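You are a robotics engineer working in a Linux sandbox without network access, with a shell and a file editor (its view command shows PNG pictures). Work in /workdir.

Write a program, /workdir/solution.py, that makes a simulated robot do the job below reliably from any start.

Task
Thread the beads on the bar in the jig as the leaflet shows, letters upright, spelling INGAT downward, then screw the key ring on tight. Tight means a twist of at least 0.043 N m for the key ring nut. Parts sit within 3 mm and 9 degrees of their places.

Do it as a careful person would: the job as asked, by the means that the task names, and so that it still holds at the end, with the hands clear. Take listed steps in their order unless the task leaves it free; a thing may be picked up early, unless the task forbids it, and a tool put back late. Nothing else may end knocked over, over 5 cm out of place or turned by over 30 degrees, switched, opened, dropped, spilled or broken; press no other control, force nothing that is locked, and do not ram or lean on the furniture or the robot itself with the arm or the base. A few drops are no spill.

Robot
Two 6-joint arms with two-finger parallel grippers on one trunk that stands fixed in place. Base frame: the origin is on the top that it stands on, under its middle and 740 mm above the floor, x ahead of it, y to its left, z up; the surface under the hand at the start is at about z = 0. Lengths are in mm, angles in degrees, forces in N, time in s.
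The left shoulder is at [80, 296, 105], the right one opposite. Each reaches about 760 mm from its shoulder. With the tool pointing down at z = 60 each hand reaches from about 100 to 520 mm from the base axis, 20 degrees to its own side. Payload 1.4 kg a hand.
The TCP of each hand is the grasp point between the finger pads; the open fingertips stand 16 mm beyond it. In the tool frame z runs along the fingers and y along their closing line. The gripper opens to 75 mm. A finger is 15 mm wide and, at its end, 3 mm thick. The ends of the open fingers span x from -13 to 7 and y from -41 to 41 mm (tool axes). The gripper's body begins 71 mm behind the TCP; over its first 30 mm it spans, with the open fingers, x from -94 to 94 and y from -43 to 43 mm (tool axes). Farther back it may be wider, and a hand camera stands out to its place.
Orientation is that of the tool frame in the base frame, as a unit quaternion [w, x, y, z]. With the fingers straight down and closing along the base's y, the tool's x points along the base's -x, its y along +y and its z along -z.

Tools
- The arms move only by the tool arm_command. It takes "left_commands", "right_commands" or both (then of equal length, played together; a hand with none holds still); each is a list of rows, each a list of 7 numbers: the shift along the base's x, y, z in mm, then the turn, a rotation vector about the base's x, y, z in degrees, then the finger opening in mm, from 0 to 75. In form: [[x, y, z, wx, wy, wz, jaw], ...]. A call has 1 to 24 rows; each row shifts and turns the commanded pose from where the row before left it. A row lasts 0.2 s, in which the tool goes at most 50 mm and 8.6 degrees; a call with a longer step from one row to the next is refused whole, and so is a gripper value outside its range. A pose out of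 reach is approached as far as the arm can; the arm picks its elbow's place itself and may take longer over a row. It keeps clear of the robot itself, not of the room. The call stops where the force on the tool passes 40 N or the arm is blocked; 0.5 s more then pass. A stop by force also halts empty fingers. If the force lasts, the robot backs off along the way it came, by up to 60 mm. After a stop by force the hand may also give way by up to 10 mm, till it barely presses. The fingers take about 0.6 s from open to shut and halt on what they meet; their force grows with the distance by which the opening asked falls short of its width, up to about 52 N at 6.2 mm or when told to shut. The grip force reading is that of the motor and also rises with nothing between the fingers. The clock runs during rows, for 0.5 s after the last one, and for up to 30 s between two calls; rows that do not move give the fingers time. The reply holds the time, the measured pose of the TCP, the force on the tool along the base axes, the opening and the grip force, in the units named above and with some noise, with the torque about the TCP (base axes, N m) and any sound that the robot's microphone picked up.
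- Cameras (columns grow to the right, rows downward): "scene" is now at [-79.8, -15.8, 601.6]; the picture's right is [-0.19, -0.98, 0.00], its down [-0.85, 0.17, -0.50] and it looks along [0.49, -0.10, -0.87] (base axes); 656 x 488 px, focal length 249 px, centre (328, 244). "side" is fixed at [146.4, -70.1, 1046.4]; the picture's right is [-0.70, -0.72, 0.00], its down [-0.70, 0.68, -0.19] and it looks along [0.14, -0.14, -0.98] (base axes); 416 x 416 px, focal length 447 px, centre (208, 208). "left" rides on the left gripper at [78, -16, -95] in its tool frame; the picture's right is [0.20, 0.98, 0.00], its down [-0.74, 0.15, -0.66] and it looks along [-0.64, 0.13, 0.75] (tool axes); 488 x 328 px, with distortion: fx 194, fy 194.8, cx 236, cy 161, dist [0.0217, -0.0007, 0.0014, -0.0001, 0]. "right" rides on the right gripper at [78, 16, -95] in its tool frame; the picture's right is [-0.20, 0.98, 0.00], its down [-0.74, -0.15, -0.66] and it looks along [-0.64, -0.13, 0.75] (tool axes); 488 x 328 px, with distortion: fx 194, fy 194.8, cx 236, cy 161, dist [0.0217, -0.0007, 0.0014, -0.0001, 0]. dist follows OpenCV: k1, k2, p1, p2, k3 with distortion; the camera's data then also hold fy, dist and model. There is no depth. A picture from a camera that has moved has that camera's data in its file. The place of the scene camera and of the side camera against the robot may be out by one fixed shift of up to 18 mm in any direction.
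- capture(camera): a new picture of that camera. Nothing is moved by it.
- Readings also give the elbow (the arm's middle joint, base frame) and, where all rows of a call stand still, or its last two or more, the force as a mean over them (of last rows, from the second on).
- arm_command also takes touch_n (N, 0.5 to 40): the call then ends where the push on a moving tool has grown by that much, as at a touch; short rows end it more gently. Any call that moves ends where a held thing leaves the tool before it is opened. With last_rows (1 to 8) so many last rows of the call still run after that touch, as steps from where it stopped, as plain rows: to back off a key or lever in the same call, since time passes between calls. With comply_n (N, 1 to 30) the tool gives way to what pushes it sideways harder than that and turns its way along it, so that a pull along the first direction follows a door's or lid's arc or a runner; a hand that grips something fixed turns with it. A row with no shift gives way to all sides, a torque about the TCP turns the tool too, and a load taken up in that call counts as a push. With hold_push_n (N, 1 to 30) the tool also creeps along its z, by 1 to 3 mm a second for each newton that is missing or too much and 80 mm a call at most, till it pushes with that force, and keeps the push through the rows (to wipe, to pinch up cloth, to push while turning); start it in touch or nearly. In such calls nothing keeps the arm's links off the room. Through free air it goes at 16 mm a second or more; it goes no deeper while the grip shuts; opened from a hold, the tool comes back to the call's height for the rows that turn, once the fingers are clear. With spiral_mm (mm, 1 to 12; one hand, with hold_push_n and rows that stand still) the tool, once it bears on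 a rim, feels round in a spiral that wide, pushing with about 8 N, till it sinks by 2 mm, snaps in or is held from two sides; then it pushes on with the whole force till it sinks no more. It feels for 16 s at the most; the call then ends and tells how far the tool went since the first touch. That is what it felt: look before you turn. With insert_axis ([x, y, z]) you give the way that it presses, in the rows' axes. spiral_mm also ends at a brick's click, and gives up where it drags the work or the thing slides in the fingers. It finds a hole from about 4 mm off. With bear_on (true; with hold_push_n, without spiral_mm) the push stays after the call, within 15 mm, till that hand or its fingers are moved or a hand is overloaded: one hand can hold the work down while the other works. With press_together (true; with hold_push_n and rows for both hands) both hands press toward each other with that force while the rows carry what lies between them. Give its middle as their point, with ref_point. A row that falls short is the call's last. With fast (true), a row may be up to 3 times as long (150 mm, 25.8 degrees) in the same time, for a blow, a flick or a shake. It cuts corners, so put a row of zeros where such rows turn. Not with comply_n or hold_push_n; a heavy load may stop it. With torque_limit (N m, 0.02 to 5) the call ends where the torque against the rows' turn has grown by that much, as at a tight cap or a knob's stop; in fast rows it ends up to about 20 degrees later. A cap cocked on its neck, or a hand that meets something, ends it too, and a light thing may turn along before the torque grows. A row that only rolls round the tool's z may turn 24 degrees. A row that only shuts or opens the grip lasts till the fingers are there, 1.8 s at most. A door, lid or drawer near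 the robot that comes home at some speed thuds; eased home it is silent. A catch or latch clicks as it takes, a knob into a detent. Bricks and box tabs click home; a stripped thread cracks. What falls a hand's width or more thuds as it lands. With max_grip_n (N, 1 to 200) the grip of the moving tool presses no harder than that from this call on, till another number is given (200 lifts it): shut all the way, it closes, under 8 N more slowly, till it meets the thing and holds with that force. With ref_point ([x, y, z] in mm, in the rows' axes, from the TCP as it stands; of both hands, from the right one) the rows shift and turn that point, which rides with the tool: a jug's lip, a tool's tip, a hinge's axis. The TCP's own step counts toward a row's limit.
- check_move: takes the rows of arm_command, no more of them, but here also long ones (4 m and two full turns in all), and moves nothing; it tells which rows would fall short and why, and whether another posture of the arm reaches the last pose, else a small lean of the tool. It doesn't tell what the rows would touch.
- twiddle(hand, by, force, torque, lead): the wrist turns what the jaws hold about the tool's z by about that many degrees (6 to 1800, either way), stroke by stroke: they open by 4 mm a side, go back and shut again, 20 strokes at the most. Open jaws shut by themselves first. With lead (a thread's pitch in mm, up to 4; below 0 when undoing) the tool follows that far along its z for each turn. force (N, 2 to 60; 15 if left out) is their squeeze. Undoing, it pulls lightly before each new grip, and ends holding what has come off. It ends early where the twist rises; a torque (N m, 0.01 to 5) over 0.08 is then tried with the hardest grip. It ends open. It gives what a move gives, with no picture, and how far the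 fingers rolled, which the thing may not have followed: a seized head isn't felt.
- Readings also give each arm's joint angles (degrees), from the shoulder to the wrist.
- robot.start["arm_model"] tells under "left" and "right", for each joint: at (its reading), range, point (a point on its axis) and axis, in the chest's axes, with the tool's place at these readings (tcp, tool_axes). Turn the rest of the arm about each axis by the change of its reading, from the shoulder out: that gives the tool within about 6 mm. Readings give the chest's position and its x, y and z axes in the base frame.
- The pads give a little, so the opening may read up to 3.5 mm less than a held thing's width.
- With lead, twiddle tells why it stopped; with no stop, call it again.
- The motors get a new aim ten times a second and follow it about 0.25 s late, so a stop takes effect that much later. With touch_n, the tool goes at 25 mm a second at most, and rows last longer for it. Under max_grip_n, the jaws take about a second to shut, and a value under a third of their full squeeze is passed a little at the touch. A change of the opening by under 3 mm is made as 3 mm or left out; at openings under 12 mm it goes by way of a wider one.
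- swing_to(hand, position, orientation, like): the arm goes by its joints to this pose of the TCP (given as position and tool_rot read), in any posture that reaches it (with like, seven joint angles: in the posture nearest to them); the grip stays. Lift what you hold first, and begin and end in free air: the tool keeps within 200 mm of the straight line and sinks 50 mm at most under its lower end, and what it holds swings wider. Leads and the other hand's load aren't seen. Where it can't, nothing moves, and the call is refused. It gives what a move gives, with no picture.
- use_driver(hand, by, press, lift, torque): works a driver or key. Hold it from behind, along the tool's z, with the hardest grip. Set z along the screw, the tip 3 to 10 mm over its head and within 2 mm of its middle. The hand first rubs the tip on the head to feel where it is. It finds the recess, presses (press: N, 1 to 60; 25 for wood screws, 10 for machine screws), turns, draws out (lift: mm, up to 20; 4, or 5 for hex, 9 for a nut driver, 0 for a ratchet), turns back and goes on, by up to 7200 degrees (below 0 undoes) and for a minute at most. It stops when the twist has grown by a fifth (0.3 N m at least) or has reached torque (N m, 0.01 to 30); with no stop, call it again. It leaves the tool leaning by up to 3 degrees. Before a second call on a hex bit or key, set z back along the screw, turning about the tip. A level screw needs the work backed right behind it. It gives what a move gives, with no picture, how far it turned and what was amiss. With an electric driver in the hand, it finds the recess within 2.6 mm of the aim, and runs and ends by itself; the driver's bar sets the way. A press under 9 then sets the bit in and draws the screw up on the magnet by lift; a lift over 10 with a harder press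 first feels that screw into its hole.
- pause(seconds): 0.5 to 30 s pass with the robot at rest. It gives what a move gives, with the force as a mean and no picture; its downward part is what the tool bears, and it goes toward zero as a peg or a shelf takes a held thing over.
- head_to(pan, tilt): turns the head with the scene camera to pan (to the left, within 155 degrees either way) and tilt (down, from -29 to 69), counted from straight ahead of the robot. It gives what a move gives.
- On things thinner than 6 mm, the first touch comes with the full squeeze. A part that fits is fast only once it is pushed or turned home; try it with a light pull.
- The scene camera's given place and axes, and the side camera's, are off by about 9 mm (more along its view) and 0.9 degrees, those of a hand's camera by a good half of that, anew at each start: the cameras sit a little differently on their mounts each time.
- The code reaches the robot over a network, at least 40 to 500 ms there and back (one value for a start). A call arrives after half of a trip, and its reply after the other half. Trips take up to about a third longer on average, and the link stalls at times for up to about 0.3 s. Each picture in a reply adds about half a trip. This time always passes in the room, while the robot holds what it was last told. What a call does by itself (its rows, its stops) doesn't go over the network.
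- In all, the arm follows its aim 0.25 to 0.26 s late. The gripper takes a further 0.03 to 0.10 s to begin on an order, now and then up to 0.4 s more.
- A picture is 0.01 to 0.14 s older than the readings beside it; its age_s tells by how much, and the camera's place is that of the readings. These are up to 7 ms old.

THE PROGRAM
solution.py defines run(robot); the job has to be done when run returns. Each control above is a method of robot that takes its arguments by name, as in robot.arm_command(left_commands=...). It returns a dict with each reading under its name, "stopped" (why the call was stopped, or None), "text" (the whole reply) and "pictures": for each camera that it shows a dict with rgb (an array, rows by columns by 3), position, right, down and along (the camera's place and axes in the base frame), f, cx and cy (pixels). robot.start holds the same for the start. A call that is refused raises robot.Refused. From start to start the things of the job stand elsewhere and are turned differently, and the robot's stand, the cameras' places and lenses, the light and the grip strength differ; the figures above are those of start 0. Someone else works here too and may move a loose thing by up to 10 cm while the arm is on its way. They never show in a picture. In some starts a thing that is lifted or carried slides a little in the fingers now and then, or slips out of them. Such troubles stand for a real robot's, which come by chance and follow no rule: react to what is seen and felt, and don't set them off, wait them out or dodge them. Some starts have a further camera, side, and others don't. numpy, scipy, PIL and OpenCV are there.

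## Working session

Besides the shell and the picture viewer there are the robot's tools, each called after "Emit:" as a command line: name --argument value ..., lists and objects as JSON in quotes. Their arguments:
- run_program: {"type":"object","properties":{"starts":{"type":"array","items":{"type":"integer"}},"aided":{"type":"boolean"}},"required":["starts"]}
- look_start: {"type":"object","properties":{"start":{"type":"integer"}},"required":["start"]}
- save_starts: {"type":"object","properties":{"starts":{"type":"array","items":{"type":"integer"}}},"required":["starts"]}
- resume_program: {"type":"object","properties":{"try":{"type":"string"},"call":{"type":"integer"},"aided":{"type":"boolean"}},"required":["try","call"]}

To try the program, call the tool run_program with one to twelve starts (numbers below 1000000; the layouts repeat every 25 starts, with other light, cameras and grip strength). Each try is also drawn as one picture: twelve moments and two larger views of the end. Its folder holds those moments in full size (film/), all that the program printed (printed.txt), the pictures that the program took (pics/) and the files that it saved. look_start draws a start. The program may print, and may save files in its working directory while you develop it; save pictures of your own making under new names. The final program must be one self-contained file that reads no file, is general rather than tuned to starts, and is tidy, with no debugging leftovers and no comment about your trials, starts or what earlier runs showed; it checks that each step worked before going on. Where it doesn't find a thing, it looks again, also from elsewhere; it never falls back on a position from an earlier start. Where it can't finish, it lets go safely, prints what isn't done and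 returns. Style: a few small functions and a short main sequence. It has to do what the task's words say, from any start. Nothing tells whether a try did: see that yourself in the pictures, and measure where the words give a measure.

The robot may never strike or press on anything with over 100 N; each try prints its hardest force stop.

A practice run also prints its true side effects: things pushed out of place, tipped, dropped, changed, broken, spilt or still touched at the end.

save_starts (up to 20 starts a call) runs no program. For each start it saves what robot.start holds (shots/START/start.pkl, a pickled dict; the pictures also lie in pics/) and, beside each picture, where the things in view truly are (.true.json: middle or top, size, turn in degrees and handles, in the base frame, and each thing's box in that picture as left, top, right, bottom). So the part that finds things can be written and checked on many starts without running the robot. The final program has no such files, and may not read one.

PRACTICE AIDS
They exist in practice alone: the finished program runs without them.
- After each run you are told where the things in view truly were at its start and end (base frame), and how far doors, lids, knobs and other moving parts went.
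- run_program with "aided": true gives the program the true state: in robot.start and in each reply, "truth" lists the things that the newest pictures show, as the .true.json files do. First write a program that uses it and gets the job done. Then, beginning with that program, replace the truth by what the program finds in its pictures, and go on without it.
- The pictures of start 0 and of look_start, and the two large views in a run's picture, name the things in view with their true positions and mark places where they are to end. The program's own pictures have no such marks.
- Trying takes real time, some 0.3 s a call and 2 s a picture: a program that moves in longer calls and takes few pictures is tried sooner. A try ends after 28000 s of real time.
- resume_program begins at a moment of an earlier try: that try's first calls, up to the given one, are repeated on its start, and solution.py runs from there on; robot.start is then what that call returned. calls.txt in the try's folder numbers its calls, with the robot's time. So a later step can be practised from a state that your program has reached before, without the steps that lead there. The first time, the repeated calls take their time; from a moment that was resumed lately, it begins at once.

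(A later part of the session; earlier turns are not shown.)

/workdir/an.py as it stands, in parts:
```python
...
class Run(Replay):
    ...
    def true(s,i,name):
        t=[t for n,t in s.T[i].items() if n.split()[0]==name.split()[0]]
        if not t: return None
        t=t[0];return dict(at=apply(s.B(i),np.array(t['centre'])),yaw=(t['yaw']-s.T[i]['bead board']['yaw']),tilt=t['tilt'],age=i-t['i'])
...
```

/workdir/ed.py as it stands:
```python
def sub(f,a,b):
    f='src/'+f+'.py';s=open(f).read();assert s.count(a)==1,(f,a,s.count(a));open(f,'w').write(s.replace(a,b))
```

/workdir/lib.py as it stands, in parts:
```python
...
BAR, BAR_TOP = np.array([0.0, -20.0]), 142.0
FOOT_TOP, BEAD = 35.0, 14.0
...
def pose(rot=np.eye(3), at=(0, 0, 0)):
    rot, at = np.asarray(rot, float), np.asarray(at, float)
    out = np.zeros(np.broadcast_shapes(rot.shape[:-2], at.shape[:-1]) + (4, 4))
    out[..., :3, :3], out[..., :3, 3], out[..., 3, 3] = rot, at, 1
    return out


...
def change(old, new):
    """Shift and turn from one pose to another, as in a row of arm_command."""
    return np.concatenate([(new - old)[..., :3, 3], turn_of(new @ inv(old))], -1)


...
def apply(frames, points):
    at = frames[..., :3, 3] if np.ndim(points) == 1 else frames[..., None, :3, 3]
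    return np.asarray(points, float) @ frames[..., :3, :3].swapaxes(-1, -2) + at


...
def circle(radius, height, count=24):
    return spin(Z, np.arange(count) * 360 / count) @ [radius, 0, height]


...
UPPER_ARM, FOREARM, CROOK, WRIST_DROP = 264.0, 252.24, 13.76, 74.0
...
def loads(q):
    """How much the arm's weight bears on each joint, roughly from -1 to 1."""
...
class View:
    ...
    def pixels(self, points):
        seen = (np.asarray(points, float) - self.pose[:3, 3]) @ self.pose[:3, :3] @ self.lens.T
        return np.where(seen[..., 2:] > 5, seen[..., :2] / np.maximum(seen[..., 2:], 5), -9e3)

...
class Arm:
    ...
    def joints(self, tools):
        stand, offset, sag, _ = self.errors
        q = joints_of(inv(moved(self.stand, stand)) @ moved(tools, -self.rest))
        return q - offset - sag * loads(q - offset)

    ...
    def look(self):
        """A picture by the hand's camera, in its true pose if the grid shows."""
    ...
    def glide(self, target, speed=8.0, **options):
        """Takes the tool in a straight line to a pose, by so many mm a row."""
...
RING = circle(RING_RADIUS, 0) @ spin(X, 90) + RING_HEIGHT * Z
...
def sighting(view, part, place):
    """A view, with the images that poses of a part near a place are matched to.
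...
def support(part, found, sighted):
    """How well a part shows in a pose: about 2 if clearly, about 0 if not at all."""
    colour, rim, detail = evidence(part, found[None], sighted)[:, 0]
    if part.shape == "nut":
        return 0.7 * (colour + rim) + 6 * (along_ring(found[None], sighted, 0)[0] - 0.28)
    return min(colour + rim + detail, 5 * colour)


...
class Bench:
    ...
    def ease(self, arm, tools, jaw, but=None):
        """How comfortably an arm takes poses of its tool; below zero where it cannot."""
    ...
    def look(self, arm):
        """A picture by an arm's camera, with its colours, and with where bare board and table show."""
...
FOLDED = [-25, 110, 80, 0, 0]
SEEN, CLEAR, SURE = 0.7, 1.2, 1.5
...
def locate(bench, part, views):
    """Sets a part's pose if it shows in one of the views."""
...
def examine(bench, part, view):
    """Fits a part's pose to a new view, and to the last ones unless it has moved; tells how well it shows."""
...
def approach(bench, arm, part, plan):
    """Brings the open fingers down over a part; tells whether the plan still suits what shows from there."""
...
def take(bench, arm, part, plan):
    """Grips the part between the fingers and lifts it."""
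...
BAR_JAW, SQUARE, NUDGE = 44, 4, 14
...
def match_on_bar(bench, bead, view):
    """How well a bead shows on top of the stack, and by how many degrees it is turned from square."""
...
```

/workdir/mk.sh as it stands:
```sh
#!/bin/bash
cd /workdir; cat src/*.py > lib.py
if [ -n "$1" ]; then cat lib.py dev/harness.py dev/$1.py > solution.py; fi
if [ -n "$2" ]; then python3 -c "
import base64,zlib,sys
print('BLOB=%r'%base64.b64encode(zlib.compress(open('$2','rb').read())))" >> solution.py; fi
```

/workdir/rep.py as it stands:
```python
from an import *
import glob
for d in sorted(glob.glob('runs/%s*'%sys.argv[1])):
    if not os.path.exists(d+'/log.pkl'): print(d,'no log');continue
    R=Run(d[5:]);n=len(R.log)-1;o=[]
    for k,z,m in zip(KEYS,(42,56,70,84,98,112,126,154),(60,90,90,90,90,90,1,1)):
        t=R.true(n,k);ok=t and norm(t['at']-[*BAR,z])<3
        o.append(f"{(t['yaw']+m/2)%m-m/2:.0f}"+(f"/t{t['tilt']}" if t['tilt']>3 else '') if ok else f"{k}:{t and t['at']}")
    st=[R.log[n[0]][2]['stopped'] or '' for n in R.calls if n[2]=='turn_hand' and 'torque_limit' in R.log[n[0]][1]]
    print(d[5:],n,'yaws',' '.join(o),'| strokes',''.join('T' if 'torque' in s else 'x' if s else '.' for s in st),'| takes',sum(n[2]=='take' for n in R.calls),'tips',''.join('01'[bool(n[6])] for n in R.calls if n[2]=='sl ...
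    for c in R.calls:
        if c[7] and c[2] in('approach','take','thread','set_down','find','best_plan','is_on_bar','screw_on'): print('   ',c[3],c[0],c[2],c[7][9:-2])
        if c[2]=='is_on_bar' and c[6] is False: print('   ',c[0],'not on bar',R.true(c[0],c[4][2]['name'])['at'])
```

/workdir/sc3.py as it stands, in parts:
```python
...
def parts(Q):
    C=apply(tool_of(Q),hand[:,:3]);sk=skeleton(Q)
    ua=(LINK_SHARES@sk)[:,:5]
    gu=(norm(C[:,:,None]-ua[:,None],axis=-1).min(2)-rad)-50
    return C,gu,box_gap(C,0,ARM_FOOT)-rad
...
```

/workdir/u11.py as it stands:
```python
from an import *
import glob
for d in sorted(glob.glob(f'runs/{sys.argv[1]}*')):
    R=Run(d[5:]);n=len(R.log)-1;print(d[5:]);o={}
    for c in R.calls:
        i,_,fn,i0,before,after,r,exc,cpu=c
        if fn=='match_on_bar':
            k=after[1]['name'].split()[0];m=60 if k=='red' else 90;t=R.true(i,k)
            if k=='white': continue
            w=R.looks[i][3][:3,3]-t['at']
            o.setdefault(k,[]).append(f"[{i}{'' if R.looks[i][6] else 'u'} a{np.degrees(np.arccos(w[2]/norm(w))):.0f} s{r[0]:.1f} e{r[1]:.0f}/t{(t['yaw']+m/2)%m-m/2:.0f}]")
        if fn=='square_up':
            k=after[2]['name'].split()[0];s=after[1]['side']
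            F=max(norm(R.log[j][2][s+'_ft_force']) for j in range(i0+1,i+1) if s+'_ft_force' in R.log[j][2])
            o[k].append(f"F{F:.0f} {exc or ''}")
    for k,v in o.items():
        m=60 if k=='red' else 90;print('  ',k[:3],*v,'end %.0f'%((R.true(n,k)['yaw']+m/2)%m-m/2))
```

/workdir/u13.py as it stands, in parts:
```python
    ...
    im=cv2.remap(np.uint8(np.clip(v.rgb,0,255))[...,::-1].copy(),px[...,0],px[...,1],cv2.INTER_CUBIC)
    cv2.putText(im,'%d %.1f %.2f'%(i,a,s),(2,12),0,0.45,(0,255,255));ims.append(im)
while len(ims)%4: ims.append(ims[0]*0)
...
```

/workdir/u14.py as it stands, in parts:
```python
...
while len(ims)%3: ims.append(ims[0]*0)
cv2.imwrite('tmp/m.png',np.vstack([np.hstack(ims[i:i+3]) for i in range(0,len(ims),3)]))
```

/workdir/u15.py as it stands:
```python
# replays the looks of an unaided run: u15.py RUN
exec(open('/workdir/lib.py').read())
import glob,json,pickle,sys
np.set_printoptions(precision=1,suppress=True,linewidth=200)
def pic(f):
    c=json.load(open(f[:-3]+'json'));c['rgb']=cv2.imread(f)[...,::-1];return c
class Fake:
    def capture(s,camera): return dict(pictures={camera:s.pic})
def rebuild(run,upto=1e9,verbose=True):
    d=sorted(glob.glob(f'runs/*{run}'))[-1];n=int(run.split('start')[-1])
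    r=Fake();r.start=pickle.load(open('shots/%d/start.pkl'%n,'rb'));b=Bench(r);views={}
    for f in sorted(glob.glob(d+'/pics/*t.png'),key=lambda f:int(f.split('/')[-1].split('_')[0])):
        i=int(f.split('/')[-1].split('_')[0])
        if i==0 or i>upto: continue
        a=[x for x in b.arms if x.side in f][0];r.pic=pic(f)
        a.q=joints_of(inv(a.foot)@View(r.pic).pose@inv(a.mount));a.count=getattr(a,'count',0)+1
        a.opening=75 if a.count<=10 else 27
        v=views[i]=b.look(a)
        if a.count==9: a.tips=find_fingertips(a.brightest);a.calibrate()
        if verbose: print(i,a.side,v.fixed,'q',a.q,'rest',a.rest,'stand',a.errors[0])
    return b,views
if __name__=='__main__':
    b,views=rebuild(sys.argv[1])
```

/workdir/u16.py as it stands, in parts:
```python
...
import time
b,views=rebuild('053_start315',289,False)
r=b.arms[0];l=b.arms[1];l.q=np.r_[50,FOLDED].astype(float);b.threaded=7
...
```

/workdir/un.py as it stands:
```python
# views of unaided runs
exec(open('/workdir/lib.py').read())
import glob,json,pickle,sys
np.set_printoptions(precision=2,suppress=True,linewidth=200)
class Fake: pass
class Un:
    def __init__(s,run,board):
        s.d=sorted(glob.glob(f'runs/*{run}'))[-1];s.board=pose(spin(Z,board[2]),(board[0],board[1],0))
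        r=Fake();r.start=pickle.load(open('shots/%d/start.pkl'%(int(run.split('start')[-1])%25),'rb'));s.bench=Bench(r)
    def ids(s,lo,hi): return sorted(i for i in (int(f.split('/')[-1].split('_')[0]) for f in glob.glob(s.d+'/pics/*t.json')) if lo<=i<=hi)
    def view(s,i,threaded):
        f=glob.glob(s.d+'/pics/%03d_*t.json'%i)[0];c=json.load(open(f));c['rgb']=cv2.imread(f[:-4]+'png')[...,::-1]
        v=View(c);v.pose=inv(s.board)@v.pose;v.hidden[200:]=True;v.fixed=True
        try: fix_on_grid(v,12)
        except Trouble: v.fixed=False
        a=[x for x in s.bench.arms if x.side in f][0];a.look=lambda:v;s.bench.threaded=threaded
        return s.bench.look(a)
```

```bash
cd /workdir && export OMP_NUM_THREADS=1 && grep -n "joints_of" lib.py; cat > u17.py <<'E'
from u15 import *
b,views=rebuild('053_start315',289,False)
r=b.arms[0];l=b.arms[1];l.q=np.r_[50,FOLDED].astype(float);b.threaded=7
nut=b.parts[7];print(locate(b,nut,[views[i] for i in sorted(views)[:10]]),nut.pose[:3,3])
def d(P): return f"at {P[:3,3]} axis {P[:3,2]*10} roll {np.degrees(np.arcsin(P[2,0])):.0f}"
ims=[]
for i in (274,276,278,280,284,287,289):
    last=nut.pose;s=examine(b,nut,views[i]);print(i,'%.2f'%s,d(nut.pose),len(nut.sightings),'change',change(last,nut.pose), norm(change(last,nut.pose)/np.repeat([6,14],3)))
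    v=views[i];c=v.pixels(apply(nut.pose,10*Z)).round().astype(int);h=30;k=6
    im=cv2.resize(np.uint8(v.rgb)[c[1]-h:c[1]+h,c[0]-h:c[0]+h,::-1].copy(),None,fx=k,fy=k,interpolation=cv2.INTER_CUBIC);im2=im.copy()
    for p in (v.pixels(apply(nut.pose,np.vstack([RING,circle(6.8,-7),circle(6.8,5.5)])))-c+h+0.5)*k: cv2.circle(im2,tuple(int(x) for x in p),1,(0,255,0),-1)
    ims.append(im2)
ims.append(ims[0]*0)
cv2.imwrite('tmp/m.png',np.vstack([np.hstack(ims[:4]),np.hstack(ims[4:])]))
E
python3 u17.py; python3 an.py 054_start315 240 330 find,inspect,examine,best_plan,approach,take,set_down
```

```text
156:def joints_of(tool):
468:        self.q = joints_of(tool)
488:        q = joints_of(inv(moved(self.stand, stand)) @ moved(tools, -self.rest))
540:        rows, last = [], joints_of(self.command)
True [290.8  56.3   6.8]
274 2.90 at [289.7  56.4   6.8] axis [-0.7 10.   0. ] roll -14 1 change [-1.1  0.1 -0.  -0.  -0.  -4.4] 0.3692629675085657
276 2.29 at [288.7  56.8   6.8] axis [-0.6 10.   0. ] roll -14 2 change [-1.   0.4 -0.  -0.  -0.  -0.9] 0.19291016623822904
278 1.57 at [288.7  57.    6.8] axis [-0.7 10.   0. ] roll -14 3 change [ 0.   0.1  0.   0.  -0.   0.8] 0.06506996570132197
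280 1.11 at [288.5  62.4   6.8] axis [ 1.  -9.9  0. ] roll 0 1 change [  -0.2    5.4    0.   -21.6   -1.9 -176.8] 12.75735284360179
284 1.07 at [288.5  57.    6.8] axis [-0.9 10.   0. ] roll -14 1 change [  0.1  -5.4  -0.   21.7   2.1 177.6] 12.812715895722059
287 0.80 at [288.5  57.4   6.8] axis [-0.9 10.   0. ] roll -14 2 change [-0.   0.4 -0.  -0.  -0.  -0. ] 0.06488840620475633
289 1.20 at [287.8  62.1   6.8] axis [ 1.3 -9.9  0. ] roll 0 1 change [  -0.7    4.7    0.   -21.5   -2.3 -176. ] 12.68955398590417
240-240F examine key ring 0 [288.4  56.8   6.8] e[ 0.1 -0.9 -0.2] tilt 90/89 dyaw -0 
236-240F approach key ring True [288.4  56.8   6.8] e[ 0.1 -0.9 -0.2] tilt 90/89 dyaw -0 
240-248 take None jaw 12.1 held [ 4.6 -1.1 19.2] e[-0.1 -0.2 -0.3] tilt 90/87 dyaw 1 true [287.1  89.3  48. ] 
248-257 set_down  
260-260F examine key ring 3.3979366200280774 [-157.7   17.    14.8] e[-0.6  1.1 -0.2] tilt 90/90 dyaw -2 
262-262F examine key ring 3.7119616953146863 [-158.    17.2   14.8] e[-0.8  0.9 -0.2] tilt 90/90 dyaw -4 
257-262F inspect key ring 3.7119616953146863 [-158.    17.2   14.8] e[-0.8  0.9 -0.2] tilt 90/90 dyaw -4 
257-262F find key ring None [-158.    17.2   14.8] e[-0.8  0.9 -0.2] tilt 90/90 dyaw -4 
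262-262F best_plan ease 7.0 threads False jaw 27.0 
265-265F examine key ring 3.291803995523315 [-158.1   16.8   14.8] e[-1.   0.9 -0.2] tilt 90/90 dyaw -2 
267-267F examine key ring 3.1245654368753453 [-158.4   16.6   14.8] e[-1.3  0.9 -0.2] tilt 90/90 dyaw -1 
262-267F approach key ring True [-158.4   16.6   14.8] e[-1.3  0.9 -0.2] tilt 90/90 dyaw -1 
267-273 take None jaw 12.9 held [ 2.2 -0.  14.2] e[ 0.2  0.5 -0. ] tilt 90/90 dyaw 0 true [-145.7   37.    52. ] 
273-283 set_down  
286-286F examine key ring 2.6332447475524283 [159.4 -84.8  15. ] e[-0.4  0.   0.3] tilt 0/0 dyaw 2 
288-288F examine key ring 3.506049717756994 [159.2 -84.5  15. ] e[-0.6  0.3  0.3] tilt 0/0 dyaw 3 
283-288F inspect key ring 3.506049717756994 [159.2 -84.5  15. ] e[-0.6  0.3  0.3] tilt 0/0 dyaw 3 
283-288F find key ring None [159.2 -84.5  15. ] e[-0.6  0.3  0.3] tilt 0/0 dyaw 3 
288-288F best_plan ease 5.3 threads True jaw 27.0 
290-290F examine key ring 2.857831202891615 [159.3 -84.5  15. ] e[-0.5  0.3  0.3] tilt 0/0 dyaw 2 
292-292F examine key ring 1.8542356421213824 [159.4 -84.5  15. ] e[-0.4  0.4  0.3] tilt 0/0 dyaw 1 
288-292F approach key ring True [159.4 -84.5  15. ] e[-0.4  0.4  0.3] tilt 0/0 dyaw 1 
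292-297 take None jaw 13.6 held [ 1.4  0.  12.5] e[-1.9  0.8 -0.3] tilt 0/0 dyaw 1 true [160.5 -65.6  68. ] 
```

View /workdir/tmp/m.png

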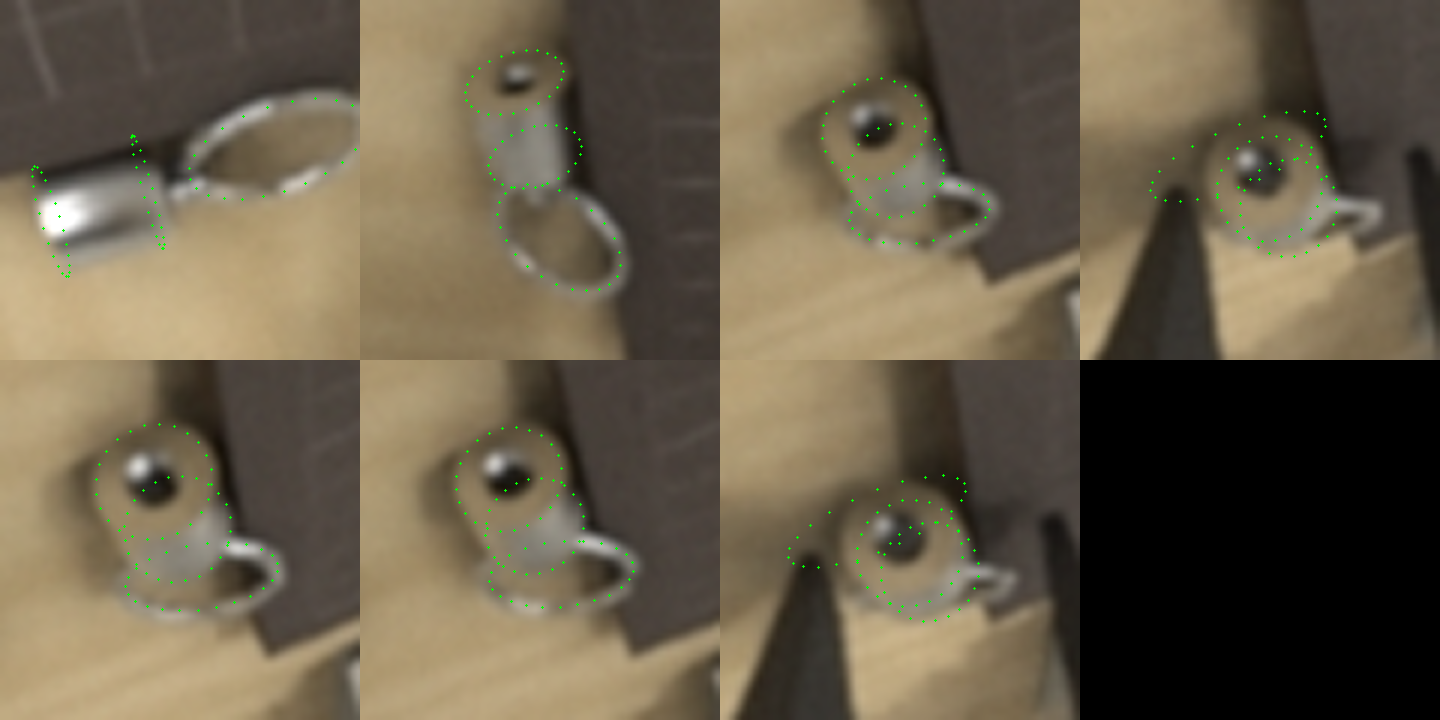

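```bash
cd /workdir && export OMP_NUM_THREADS=1 && python3 u11.py 054; python3 rep.py 054; cat src/85_screw.py
```

```text
054_start309
   red [48 a57 s1.6 e6/t1] [52 a16 s1.0 e-5/t1] [61 a16 s1.0 e4/t6] [67 a16 s0.9 e1/t3] F3  end 0
   pur [105 a41 s2.2 e1/t3] end 0
   blu [139 a39 s2.6 e3/t3] end 0
   gre [175 a40 s2.3 e0/t1] end -3
   yel [212 a29 s2.6 e3/t3] end 0
   pin [239 a34 s2.0 e-1/t1] end -3
054_start315
   red [53 a69 s1.5 e-13/t2] [57 a17 s1.3 e-1/t2] F2  end -5
   pur [92 a34 s2.0 e1/t3] end -4
   blu [122 a28 s2.1 e-0/t1] end -6
   gre [152 a33 s2.0 e-2/t0] end -7
   yel [179 a36 s2.5 e1/t3] end -4
   pin [205 a26 s2.0 e3/t2] end -4
054_start316
   red [51 a59 s1.7 e-1/t2] [56 a16 s1.6 e-2/t2] F4  end -2
   pur [99 a61 s2.4 e2/t2] end -1
   blu [131 a27 s2.0 e2/t4] end -1
   gre [168 a27 s1.9 e2/t1] end -3
   yel [206 a30 s2.6 e-2/t1] end -3
   pin [258 a41 s2.2 e-1/t1] end -3
054_start309 445 yaws 0 0 0 -3 0 -3 0 0 | strokes ............TT | takes 9 tips 11111111
054_start315 424 yaws -5 -4 -6 -7 -4 -4 0 0 | strokes ............TT | takes 10 tips 11111111
054_start316 483 yaws -2 -1 -1 -3 -3 -3 0/t180 0 | strokes ............TT | takes 11 tips 11111111
# ---------------------------------------------------------------- screwing

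THREAD_PITCH, NUT_JAW, NUT_GRIP, TIGHT = 0.7, 38, 40, 0.13
NUT_ON_TIP, NUT_HOME = BAR_TOP + 3, BAR_TOP - 1


def around_nut(arm, angles, height, pitch=6):
    return facing(arm.heading(BAR) + angles, pitch + 0 * angles, [*BAR, height])


def angle_of(arm, frame):
    """How far the tool or the nut is turned at the bar, from the arm's own direction."""
    return (np.degrees(np.arctan2(-frame[0, 1], frame[1, 1])) - arm.heading(BAR) + 180) % 360 - 180


def turn_hand(arm, angle, height, **options):
    """Turns the hand about the bar. The first row turns too, since a torque limit goes by its direction."""
    arm.send(arm.joints(around_nut(arm, span(angle_of(arm, arm.tool()), angle, 6.5)[1:], height)), **options)


def regrip(bench, arm, angle, height):
    """Grips the nut anew at an angle; tells whether it is between the fingers."""
    arm.grip(NUT_JAW)
    turn_hand(arm, angle, height + 0.5)
    bench.look(arm)
    arm.settle(around_nut(arm, angle, height) @ pose(at=HOLD), ON_BAR, pose(at=HOLD), tries=6)
    return arm.grip(0, NUT_GRIP) > 10


def tighten(bench, arm, ring):
    """Turns the nut clockwise till it resists, and does so again in a new grip. False if it is missing.

    Each grip follows the ring's angle, since the ring has to stay flat between the fingers.
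    Before the nut is all the way down, it has to resist more often to count as tight.
    """
    height, resisted = NUT_ON_TIP, 0
    for _ in range(30):
        start, end = (ring + 22, ring - 18) if resisted else (min((ring + 70) % 180 - 70, 100), -85)
        if not regrip(bench, arm, start, height):
            return False
        turn_hand(arm, end, height, torque_limit=TIGHT)
        resists = "torque" in (arm.stopped or "") or arm.twist > 2 * TIGHT
        ring, resisted = angle_of(arm, arm.tool()), (resisted + 1) * resists
        if resisted > (1 if height < NUT_HOME + 1 else 4):
            return True
        height = max(height - THREAD_PITCH * (start - ring) / 360, NUT_HOME)
    raise Trouble("the key ring does not get tight")


def screw_on(bench, arm, nut):
    """Takes the hand to the nut on the bar's tip, tightens it and draws back; tells whether it was there."""
    nut.pose[:3, 3] = *BAR, NUT_ON_TIP
    above, arm.jaw = around_nut(arm, 0.0, NUT_ON_TIP + 45, 28), NUT_JAW
    bench.travel(arm, arm.joints(above))
    arm.glide(around_nut(arm, 0.0, NUT_ON_TIP))
    try:
        return tighten(bench, arm, angle_of(arm, nut.pose))
    finally:
        arm.grip(NUT_JAW)
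        turn_hand(arm, 0, NUT_ON_TIP)
        arm.glide(above)
```

```bash
cd /workdir && export OMP_NUM_THREADS=1 && cat > u18.py <<'E'
from un import *
run=sys.argv[1];bd=tuple(map(float,sys.argv[2].split(',')));k,lo,hi=map(int,sys.argv[3:6])
u=Un(run,bd);ims=[]
b=u.bench.parts[k]
for i in u.ids(lo,hi):
    v=u.view(i,k);s,a=match_on_bar(u.bench,b,v)
    if s<0.7: continue
    g=np.linspace(-20,20,240);X_,Y_=np.meshgrid(g,-g);P=np.stack([X_+BAR[0],Y_+BAR[1],0*X_+FOOT_TOP+14*k+14],-1)
    px=v.pixels(P.reshape(-1,3)).reshape(240,240,-1).astype(np.float32)
    im=cv2.remap(np.uint8(np.clip(v.rgb,0,255))[...,::-1].copy(),px[...,0],px[...,1],cv2.INTER_CUBIC)
    cv2.putText(im,'%d %.1f %.2f'%(i,a,s),(2,12),0,0.45,(0,255,255));ims.append(im);print(i,v.fixed,v.pose[:3,3],'%.1f %.1f'%(s,a))
    if len(ims)==12: break
while len(ims)%4: ims.append(ims[0]*0)
cv2.imwrite('tmp/m.png',np.vstack([np.hstack(ims[i:i+4]) for i in range(0,len(ims),4)]))
E
python3 u18.py 053_start316 304,57,-135 3 150 400
```

```text
187 True [  27.7  -128.29  257.78] 2.3 5.0
190 True [ 81.27   0.47 209.09] 2.1 7.6
197 True [ 81.54   0.68 208.99] 2.2 5.4
203 True [ 81.16   2.33 210.4 ] 2.0 8.3
211 True [ 81.64   0.63 208.75] 2.1 7.3
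221 True [ 80.91   1.76 210.35] 2.1 5.5
229 True [ 81.76   1.22 210.24] 2.0 4.6
237 True [ 81.64  -0.39 211.39] 2.2 4.2
249 True [-202.75 -167.45  122.84] 2.3 1.9
254 True [-202.03 -153.02  151.4 ] 2.0 0.2
256 True [-201.85 -153.28  116.92] 1.6 3.8
260 True [-202.1  -153.46  111.27] 1.1 7.4
```

View /workdir/tmp/m.png

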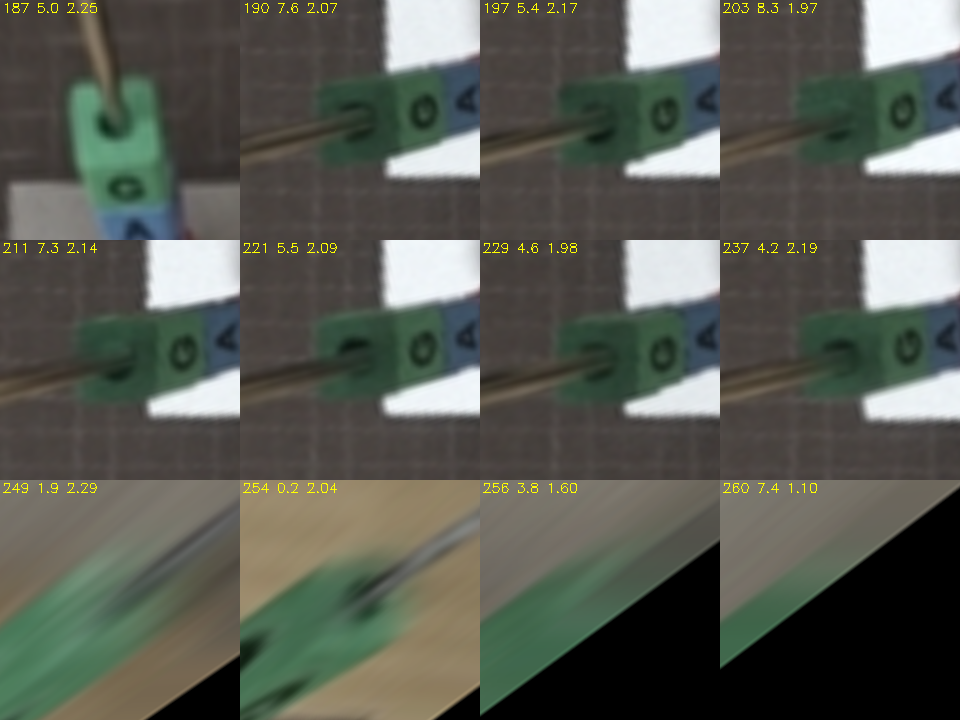

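```bash
cd /workdir && export OMP_NUM_THREADS=1 && cat > u19.py <<'E'
from an import *
import glob
for d in sorted(glob.glob('runs/05[04]*')+glob.glob('runs/04[5-8]*')):
    if not os.path.exists(d+'/log.pkl'): continue
    R=Run(d[5:])
    if not R.T[-1]: continue
    for c in R.calls:
        i,_,fn,i0,before,after,r,exc,cpu=c
        if fn=='take' and after[2]['name'].startswith('red') and after[1]['held'] is not None:
            T=after[1]['tool'];t=R.true(i,'red');h=np.degrees(np.arctan2(-T[0,1],T[1,1]))
            print(d[5:],'take opening',after[1]['opening'],'tilt',t['tilt'],'rel %.0f'%((t['yaw']-h)%60))
        if fn=='plan_squaring' and after[2]['name'].startswith('red') and r is not None:
            T=r[-1];print(d[5:],'squaring heading %.0f'%(np.degrees(np.arctan2(-T[0,1],T[1,1]))%60))
        if fn=='square_up' and after[2]['name'].startswith('red'):
            s=after[1]['side'];print('   openings',[R.log[j][2][s+'_opening'] for j in range(i0+1,i+1) if s+'_opening' in R.log[j][2] and R.log[j][2][s+'_opening']<25 and R.log[j][0]=='arm_command'])
E
python3 u19.py
```

```text
045_start156 take opening 16.0 tilt 0 rel 30
045_start164 take opening 16.2 tilt 0 rel 4
045_start166 take opening 15.6 tilt 0 rel 28
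046_start156 take opening 16.0 tilt 0 rel 29
046_start160 take opening 15.9 tilt 0 rel 0
046_start171 take opening 16.4 tilt 0 rel 3
046_start176 take opening 15.5 tilt 0 rel 4
047_start152 take opening 16.4 tilt 0 rel 2
047_start153 take opening 15.5 tilt 1 rel 28
047_start155 take opening 16.0 tilt 0 rel 44
047_start170 take opening 16.3 tilt 0 rel 31
047_start173 take opening 16.3 tilt 0 rel 31
047_start173 take opening 16.3 tilt 2 rel 28
047_start174 take opening 15.7 tilt 0 rel 59
050_start225 take opening 16.4 tilt 0 rel 57
050_start225 squaring heading 0
   openings [16.4, 16.4, 16.2, 16.0]
050_start226 take opening 15.9 tilt 0 rel 60
050_start226 squaring heading 0
   openings []
050_start230 take opening 15.8 tilt 0 rel 59
050_start230 squaring heading 30
   openings [15.6, 15.6, 15.6, 15.6, 15.6, 15.5]
050_start237 take opening 15.4 tilt 90 rel 31
050_start237 take opening 15.6 tilt 180 rel 33
050_start237 squaring heading 50
   openings [15.4, 15.4, 15.8, 15.8, 16.2, 16.2]
054_start309 take opening 16.0 tilt 0 rel 28
054_start309 squaring heading 2
   openings [16.3, 16.3, 16.0, 16.0]
054_start315 take opening 16.4 tilt 0 rel 29
054_start315 squaring heading 2
   openings []
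054_start316 take opening 15.9 tilt 1 rel 31
054_start316 squaring heading 42
   openings []
```

```bash
cd /workdir && export OMP_NUM_THREADS=1 && cp -r src src_old13 && cat ed.py && cat > e1.py <<'E'
from ed import sub
sub('10_kin','UPPER_ARM, FOREARM, CROOK, WRIST_DROP = 264.0, 252.24, 13.76, 74.0','UPPER_ARM, FOREARM, WRIST_DROP = 264.0, 252.24, 74.0\nCROOK, STRETCHED = 13.76, 25.0')
sub('10_kin','"""The joint angles for poses of the tool; far beyond the stops if out of reach."""','"""The joint angles for poses of the tool; the arm is stretched toward those out of reach."""')
sub('10_kin','return q + [0, 0, CROOK, -CROOK, 0, 0] - 999.0 * (cosine[..., None] > 0.98)','return q + [0, 0, CROOK, -CROOK, 0, 0]')
sub('30_arm','''    def joints(self, tools):
''','''    def joints(self, tools):
        """The joint angles that bring the tool truly to poses; far beyond the stops if out of reach."""
''')
sub('30_arm','return q - offset - sag * loads(q - offset)','return q - offset - sag * loads(q - offset) - 999.0 * (q[..., 2:3] < STRETCHED)')
sub('65_find','''    sighted = sighting(view, part, found[:3, 3])
    still = norm((found - part.pose)[:3, 3]) < 4 or support(part, part.pose, sighted) > 0.3 * shows
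''','''    sighted, doubt = sighting(view, part, found[:3, 3]), 4 if shows > SURE else 8
    still = norm((found - part.pose)[:3, 3]) < doubt or support(part, part.pose, sighted) > 0.3 * shows
''')
sub('70_plan','''    """How easily an arm comes down to poses with its fingers around a part."""''','''    """How easily an arm comes down to poses with its fingers around a part; less so where that has failed."""''')
sub('70_plan','''    for failed in bench.failed_grasps:
        ease -= 4 * (norm((tools - failed) * [40, 40, 40, 1], axis=(-2, -1)) < 25)
    return ease - 20 * abs(tools[..., 2, 1])
''','''    ease -= 20 * abs(tools[..., 2, 1])
    for failed in bench.failed_grasps:
        ease[(ease > 0) & (norm((tools - failed) * [40, 40, 40, 1], axis=(-2, -1)) < 25)] *= 0.4
    return ease
''')
sub('80_handle','''        tool = part.pose @ plan.grasp
        try:
            if approach(bench, arm, part, plan):
                take(bench, arm, part, plan)
                return plan
        except Trouble:
            bench.failed_grasps.append(tool)
            raise
''','''        bench.failed_grasps.append(part.pose @ plan.grasp)
        if approach(bench, arm, part, plan):
            take(bench, arm, part, plan)
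            bench.failed_grasps.pop()
            return plan
''')
sub('70_plan','LEAD = 2','LEAD = 3')
sub('82_stack','BAR_JAW, SQUARE, NUDGE = 44, 4, 14','BAR_JAW, SQUARE, ASKEW, NUDGE = 44, 4, 9, 14')
sub('82_stack','''        for _ in range(7):
            arm.glide(above)
            shows, askew = match_on_bar(bench, bead, bench.look(arm))
            if shows < SEEN or abs(askew) <= SQUARE:
''','''        for allowed in [SQUARE] * 4 + [ASKEW] * 3:
            arm.glide(above)
            shows, askew = match_on_bar(bench, bead, bench.look(arm))
            if shows < SEEN or abs(askew) <= allowed:
''')
E
python3 e1.py && ./mk.sh && python3 lint.py && python3 u17.py
```

```text
def sub(f,a,b):
    f='src/'+f+'.py';s=open(f).read();assert s.count(a)==1,(f,a,s.count(a));open(f,'w').write(s.replace(a,b))
once: []
attrs never read set()
undefined {'trouble'}
1662 lines; >120: [] >110: 20
blank runs []
True [290.8  56.3   6.8]
274 2.90 at [289.7  56.4   6.8] axis [-0.7 10.   0. ] roll -14 1 change [-1.1  0.1 -0.  -0.  -0.  -4.4] 0.3692629675085657
276 2.29 at [288.7  56.8   6.8] axis [-0.6 10.   0. ] roll -14 2 change [-1.   0.4 -0.  -0.  -0.  -0.9] 0.19291016623822904
278 1.57 at [288.7  57.    6.8] axis [-0.7 10.   0. ] roll -14 3 change [ 0.   0.1  0.   0.  -0.   0.8] 0.06506996570132197
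280 1.11 at [288.7  57.    6.8] axis [-0.7 10.   0. ] roll -14 4 change [0.  0.  0.  0.  0.  0.1] 0.010990407498142509
284 1.10 at [288.5  57.5   6.8] axis [-0.8 10.   0. ] roll -14 4 change [-0.2  0.5 -0.   0.  -0.   0.6] 0.09835331038484232
287 1.53 at [288.5  57.4   6.8] axis [-0.9 10.   0. ] roll -14 4 change [ 0.  -0.1  0.  -0.  -0.   0.3] 0.030061412190447997
289 1.21 at [288.6  59.9   6.8] axis [  0.7 -10.    0. ] roll -14 4 change [  0.1   2.5   0.   -0.    0.  178.9] 12.782585903673342
```

```bash
cd /workdir && export OMP_NUM_THREADS=1 && cat > e2.py <<'E'
from ed import sub
sub('65_find','part.sightings = (part.sightings[-3:] if still else []) + [sighted]','part.sightings = (part.sightings[:2] + part.sightings[2:][-1:]) * bool(still) + [sighted]')
sub('65_find','and to the last ones unless it has moved','and to earlier ones unless it has moved')
E
python3 e2.py && python3 - <<'E'
import sys; sys.path.insert(0,'/workdir')
from ed import sub
sub('65_find','part.sightings = (part.sightings[:2] + part.sightings[2:][-1:]) * bool(still) + [sighted]','part.sightings = (part.sightings[:2] + part.sightings[2:][-1:] if still else []) + [sighted]')
E
./mk.sh full && python3 lint.py && python3 u17.py | tail -3
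```

```text
once: []
attrs never read set()
undefined {'trouble'}
1662 lines; >120: [] >110: 20
blank runs []
284 1.10 at [288.5  56.9   6.8] axis [-0.5 10.   0. ] roll -14 4 change [-0.2 -0.1 -0.   0.  -0.  -1.6] 0.12102768373550614
287 1.52 at [288.5  57.1   6.8] axis [-0.9 10.   0. ] roll -14 4 change [-0.   0.3  0.   0.  -0.   2.7] 0.1987494859207767
289 1.21 at [288.4  56.8   6.8] axis [-0.5 10.   0. ] roll -14 4 change [-0.1 -0.3  0.   0.   0.  -2.7] 0.20001901216105172
```

Emit:
run_program --starts '[340,365,320,321,322,323]' --aided true

```text
start 340: the program ran to its end; ended at 1060 s after 448 calls; force stops 0; side effects: none; picture: runs/056_start340/film.png
truly, at the start (base frame, mm): red flower bead middle [428.0, -334.0, 15.0], turned -104.0 degrees; purple letter bead middle [342.0, -62.0, 15.0], turned -162.0 degrees; blue letter bead middle [528.0, -247.0, 15.0], turned -127.0 degrees; green letter bead middle [138.0, 21.0, 15.0], turned 44.0 degrees; yellow letter bead middle [339.0, -257.0, 15.0], turned -157.0 degrees; pink letter bead middle [383.0, -106.0, 15.0], turned 160.0 degrees; white round bead middle [254.0, 40.0, 15.0], turned 26.0 degrees; key ring nut middle [585.0, -310.0, 7.0], turned 138.0 degrees; teal letter bead middle [477.0, -237.0, 15.0], turned -55.0 degrees; charm bar middle [318.0, -170.0, 76.0], turned -45.0 degrees; bead board middle [332.0, -156.0, 15.0], turned -45.0 degrees; orange letter bead middle [301.0, -53.0, 15.0], turned -48.0 degrees; bead charm leaflet middle [542.0, -23.0, 133.0], turned -46.0 degrees
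truly, at the end (base frame, mm): red flower bead middle [318.0, -170.0, 42.0], turned -106.0 degrees; purple letter bead middle [318.0, -169.0, 56.0], turned -135.0 degrees; blue letter bead middle [318.0, -170.0, 70.0], turned -137.0 degrees; green letter bead middle [318.0, -170.0, 84.0], turned -44.0 degrees; yellow letter bead middle [318.0, -170.0, 98.0], turned -134.0 degrees; pink letter bead middle [318.0, -170.0, 112.0], turned -134.0 degrees; white round bead middle [318.0, -170.0, 126.0], turned 25.0 degrees; key ring nut middle [318.0, -170.0, 154.0], turned -166.0 degrees; charm bar middle [318.0, -170.0, 76.0], turned -47.0 degrees; bead board middle [332.0, -156.0, 15.0], turned -45.0 degrees; teal letter bead middle [477.0, -237.0, 15.0], turned -55.0 degrees; orange letter bead middle [301.0, -53.0, 15.0], turned -48.0 degrees
The beads are on the bar and the key ring is tight.
calls 449 cpu 138 MB 284

start 365: the program ran to its end; ended at 1136 s after 445 calls; force stops 0; side effects: none; picture: runs/056_start365/film.png
truly, at the start (base frame, mm): red flower bead middle [428.0, -334.0, 15.0], turned -104.0 degrees; purple letter bead middle [342.0, -62.0, 15.0], turned -162.0 degrees; blue letter bead middle [528.0, -247.0, 15.0], turned -127.0 degrees; green letter bead middle [138.0, 21.0, 15.0], turned 44.0 degrees; yellow letter bead middle [339.0, -257.0, 15.0], turned -157.0 degrees; pink letter bead middle [383.0, -106.0, 15.0], turned 160.0 degrees; white round bead middle [254.0, 40.0, 15.0], turned 26.0 degrees; key ring nut middle [585.0, -310.0, 7.0], turned 138.0 degrees; teal letter bead middle [477.0, -237.0, 15.0], turned -55.0 degrees; charm bar middle [318.0, -170.0, 76.0], turned -45.0 degrees; bead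 board middle [332.0, -156.0, 15.0], turned -45.0 degrees; orange letter bead middle [301.0, -53.0, 15.0], turned -48.0 degrees; bead charm leaflet middle [542.0, -23.0, 133.0], turned -46.0 degrees
truly, at the end (base frame, mm): red flower bead middle [319.0, -170.0, 42.0], turned -105.0 degrees; purple letter bead middle [318.0, -170.0, 56.0], turned -135.0 degrees; blue letter bead middle [319.0, -170.0, 70.0], turned -134.0 degrees; green letter bead middle [318.0, -170.0, 84.0], turned -45.0 degrees; yellow letter bead middle [318.0, -170.0, 98.0], turned -136.0 degrees; pink letter bead middle [318.0, -170.0, 112.0], turned -135.0 degrees; white round bead middle [318.0, -170.0, 126.0], turned 75.0 degrees; key ring nut middle [318.0, -170.0, 154.0], turned -164.0 degrees; charm bar middle [318.0, -170.0, 76.0], turned -48.0 degrees; bead board middle [332.0, -156.0, 15.0], turned -45.0 degrees; orange letter bead middle [300.0, -53.0, 15.0], turned -48.0 degrees; teal letter bead middle [477.0, -237.0, 15.0], turned -55.0 degrees
The beads are on the bar and the key ring is tight.
calls 446 cpu 120 MB 272

start 320: the program ran to its end; ended at 1126 s after 467 calls; force stops 0; side effects: none; picture: runs/056_start320/film.png
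truly, at the start (base frame, mm): red flower bead middle [454.0, -182.0, 15.0], turned 127.0 degrees; purple letter bead middle [421.0, -92.0, 15.0], turned 37.0 degrees; blue letter bead middle [583.0, -264.0, 15.0], turned 15.0 degrees; green letter bead middle [243.0, -124.0, 15.0], turned 175.0 degrees; yellow letter bead middle [515.0, -229.0, 15.0], turned 61.0 degrees; pink letter bead middle [84.0, 12.0, 9.0], turned 45.0 degrees; white round bead middle [223.0, 13.0, 15.0], turned -147.0 degrees; key ring nut middle [413.0, -191.0, 15.0], turned -69.0 degrees; teal letter bead middle [477.0, -237.0, 15.0], turned -55.0 degrees; charm bar middle [318.0, -170.0, 76.0], turned -45.0 degrees; bead board middle [332.0, -156.0, 15.0], turned -45.0 degrees; orange letter bead middle [301.0, -53.0, 15.0], turned -48.0 degrees; bead charm leaflet middle [569.0, -1.0, 133.0], turned -48.0 degrees
truly, at the end (base frame, mm): red flower bead middle [318.0, -170.0, 42.0], turned 138.0 degrees; purple letter bead middle [319.0, -170.0, 56.0], turned 138.0 degrees; blue letter bead middle [319.0, -170.0, 70.0], turned 46.0 degrees; green letter bead middle [319.0, -170.0, 84.0], turned 136.0 degrees; yellow letter bead middle [318.0, -170.0, 98.0], turned 44.0 degrees; pink letter bead middle [318.0, -170.0, 112.0], turned -135.0 degrees; white round bead middle [318.0, -170.0, 126.0], turned -155.0 degrees; key ring nut middle [318.0, -170.0, 154.0], turned -165.0 degrees; charm bar middle [318.0, -170.0, 76.0], turned -48.0 degrees; bead board middle [332.0, -156.0, 15.0], turned -45.0 degrees; teal letter bead middle [477.0, -237.0, 15.0], turned -55.0 degrees; orange letter bead middle [301.0, -53.0, 15.0], turned -48.0 degrees
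The beads are on the bar and the key ring is tight.
calls 468 cpu 117 MB 281

start 321: the program ran to its end; ended at 1103 s after 431 calls; force stops 0; side effects: none; picture: runs/056_start321/film.png
truly, at the start (base frame, mm): red flower bead middle [544.0, -378.0, 15.0], turned 35.0 degrees; purple letter bead middle [326.0, -145.0, 15.0], turned 125.0 degrees; blue letter bead middle [572.0, -276.0, 15.0], turned -59.0 degrees; green letter bead middle [256.0, -42.0, 15.0], turned 139.0 degrees; yellow letter bead middle [222.0, -144.0, 15.0], turned -110.0 degrees; pink letter bead middle [388.0, -146.0, 15.0], turned 173.0 degrees; white round bead middle [417.0, -262.0, 15.0], turned -141.0 degrees; key ring nut middle [583.0, -326.0, 15.0], turned -142.0 degrees; charm bar middle [354.0, -205.0, 76.0], turned -45.0 degrees; bead board middle [368.0, -191.0, 15.0], turned -45.0 degrees; teal letter bead middle [513.0, -272.0, 15.0], turned -55.0 degrees; orange letter bead middle [336.0, -88.0, 15.0], turned -48.0 degrees; bead charm leaflet middle [505.0, 19.0, 133.0], turned -42.0 degrees
truly, at the end (base frame, mm): red flower bead middle [354.0, -205.0, 42.0], turned 14.0 degrees; purple letter bead middle [353.0, -205.0, 56.0], turned -136.0 degrees; blue letter bead middle [354.0, -205.0, 70.0], turned -46.0 degrees; green letter bead middle [354.0, -205.0, 84.0], turned 132.0 degrees; yellow letter bead middle [354.0, -205.0, 98.0], turned -136.0 degrees; pink letter bead middle [354.0, -205.0, 112.0], turned -137.0 degrees; white round bead middle [354.0, -205.0, 126.0], turned -140.0 degrees; key ring nut middle [354.0, -205.0, 154.0], turned 15.0 degrees; charm bar middle [354.0, -205.0, 76.0], turned -48.0 degrees; bead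 board middle [368.0, -191.0, 15.0], turned -45.0 degrees; bead charm leaflet middle [505.0, 19.0, 133.0], turned -42.0 degrees; teal letter bead middle [513.0, -272.0, 15.0], turned -55.0 degrees; orange letter bead middle [336.0, -88.0, 15.0], turned -48.0 degrees
The beads are on the bar and the key ring is tight.
calls 432 cpu 113 MB 275

start 322: the program ran to its end; ended at 1114 s after 461 calls; force stops 0; side effects: none; picture: runs/056_start322/film.png
truly, at the start (base frame, mm): red flower bead middle [499.0, -368.0, 15.0], turned 177.0 degrees; purple letter bead middle [324.0, -93.0, 15.0], turned -86.0 degrees; blue letter bead middle [130.0, -135.0, 7.0], turned 135.0 degrees; green letter bead middle [206.0, -180.0, 15.0], turned 154.0 degrees; yellow letter bead middle [378.0, -245.0, 15.0], turned -130.0 degrees; pink letter bead middle [111.0, -39.0, 15.0], turned -160.0 degrees; white round bead middle [161.0, 32.0, 15.0], turned -162.0 degrees; key ring nut middle [293.0, -124.0, 15.0], turned 133.0 degrees; teal letter bead middle [477.0, -237.0, 15.0], turned -55.0 degrees; charm bar middle [318.0, -170.0, 76.0], turned -45.0 degrees; bead board middle [332.0, -156.0, 15.0], turned -45.0 degrees; orange letter bead middle [301.0, -53.0, 15.0], turned -48.0 degrees; bead charm leaflet middle [520.0, 51.0, 133.0], turned -43.0 degrees
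truly, at the end (base frame, mm): red flower bead middle [319.0, -170.0, 42.0], turned -163.0 degrees; purple letter bead middle [318.0, -170.0, 56.0], turned -42.0 degrees; blue letter bead middle [318.0, -170.0, 70.0], turned 136.0 degrees; green letter bead middle [318.0, -170.0, 84.0], turned -137.0 degrees; yellow letter bead middle [318.0, -170.0, 98.0], turned -135.0 degrees; pink letter bead middle [318.0, -170.0, 112.0], turned 135.0 degrees; white round bead middle [318.0, -171.0, 126.0], turned -169.0 degrees; key ring nut middle [318.0, -170.0, 154.0], turned 18.0 degrees; charm bar middle [318.0, -170.0, 76.0], turned -47.0 degrees; bead board middle [332.0, -156.0, 15.0], turned -45.0 degrees; bead charm leaflet middle [520.0, 51.0, 133.0], turned -43.0 degrees; orange letter bead middle [301.0, -53.0, 15.0], turned -48.0 degrees; teal letter bead middle [477.0, -237.0, 15.0], turned -55.0 degrees
Trying again: the fingers do not get around the key ring.
The beads are on the bar and the key ring is tight.
calls 462 cpu 143 MB 274

start 323: the program ran to its end; ended at 1346 s after 533 calls; force stops 0; side effects: none; picture: runs/056_start323/film.png
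truly, at the start (base frame, mm): red flower bead middle [419.0, -143.0, 15.0], turned 117.0 degrees; purple letter bead middle [157.0, 25.0, 7.0], turned -146.0 degrees; blue letter bead middle [569.0, -310.0, 15.0], turned -124.0 degrees; green letter bead middle [422.0, -254.0, 15.0], turned 20.0 degrees; yellow letter bead middle [273.0, -213.0, 7.0], turned -158.0 degrees; pink letter bead middle [475.0, -109.0, 15.0], turned -136.0 degrees; white round bead middle [210.0, 64.0, 7.0], turned -30.0 degrees; key ring nut middle [525.0, -421.0, 15.0], turned 106.0 degrees; charm bar middle [389.0, -170.0, 76.0], turned -45.0 degrees; bead board middle [403.0, -156.0, 15.0], turned -45.0 degrees; teal letter bead middle [548.0, -237.0, 15.0], turned -55.0 degrees; orange letter bead middle [371.0, -53.0, 15.0], turned -48.0 degrees; bead charm leaflet middle [608.0, 33.0, 133.0], turned -43.0 degrees
truly, at the end (base frame, mm): red flower bead middle [388.0, -170.0, 42.0], turned 74.0 degrees; purple letter bead middle [389.0, -170.0, 56.0], turned 135.0 degrees; blue letter bead middle [389.0, -170.0, 70.0], turned -45.0 degrees; green letter bead middle [388.0, -170.0, 84.0], turned 47.0 degrees; yellow letter bead middle [388.0, -170.0, 98.0], turned -134.0 degrees; pink letter bead middle [389.0, -170.0, 112.0], turned -44.0 degrees; white round bead middle [389.0, -170.0, 126.0], turned -178.0 degrees; key ring nut middle [389.0, -170.0, 154.0], turned 18.0 degrees; charm bar middle [389.0, -170.0, 76.0], turned -48.0 degrees; bead board middle [403.0, -156.0, 15.0], turned -45.0 degrees
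The beads are on the bar and the key ring is tight.
calls 534 cpu 164 MB 297
```

```bash
cd /workdir && export OMP_NUM_THREADS=1 && python3 rep.py 056 && python3 u11.py 056 | grep -E "start|red|F[0-9]"
```

```text
056_start320 467 yaws 3 3 1 1 -1 0/t180 0 0 | strokes ............TT | takes 10 tips 11111111
056_start321 431 yaws -1 -1 -1 -3 -1 -2 0 0 | strokes ............TT | takes 9 tips 11111111
056_start322 461 yaws 2 3 1 -2 0 0 0 0 | strokes ............TT | takes 11 tips 11111111
    267 279 take the fingers do not get around the key ring
056_start323 533 yaws -1 0 0 2 1 1 0 0 | strokes ............TT | takes 14 tips 11111111
056_start340 448 yaws -1 0 -2 1 1 1 0 0 | strokes ............TT | takes 10 tips 11111111
056_start365 445 yaws 0 0 1 0 -1 0 0 0 | strokes ............TT | takes 10 tips 11111111
056_start320
   red [51 a60 s1.7 e8/t3] [55 a16 s1.2 e-6/t3] [64 a16 s1.3 e6/t9] [70 a16 s1.2 e1/t6] F3  end 3
   pur [108 a39 s2.1 e4/t6] [112 a15 s1.6 e2/t6] F2  end 3
   blu [143 a37 s2.5 e4/t4] [147 a16 s1.6 e-0/t4] F2  end 1
   pin [268 a27 s2.0 e5/t4] [271 a38 s1.8 e3/t4] F3  end 0
056_start321
   red [53 a60 s1.5 e-5/t-1] [57 a15 s1.4 e-6/t-1] [64 a16 s1.3 e-4/t-1] [70 a15 s1.3 e-7/t-4] [77 a15 s1.3 e-2/t1] F2  end -1
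056_start322
   red [54 a57 s1.7 e9/t4] [58 a16 s1.1 e1/t4] F2  end 2
   pur [90 a68 s2.5 e4/t6] [95 a16 s1.4 e1/t6] F2  end 3
056_start323
   red [73 a39 s1.5 e-12/t-3] [77 a17 s1.2 e-6/t-3] [83 a16 s1.3 e-5/t-1] [94 a16 s1.3 e-2/t1] F2  end -1
056_start340
   red [53 a57 s1.4 e-21/t-22] [57 a16 s1.1 e-25/t-22] [64 a16 s1.1 e-4/t-1] [71 a16 s1.1 e-3/t2] F3  end -1
056_start365
   red [52 a62 s1.6 e-7/t3] [56 a17 s1.3 e-0/t3] F3  end 0
   blu [120 a31 s2.2 e5/t6] [124 a17 s1.7 e2/t6] F1  end 1
   pin [216 a35 s2.3 e5/t5] [219 a38 s2.2 e6/t5] [226 a38 s2.0 e2/t3] F2  end 0
```

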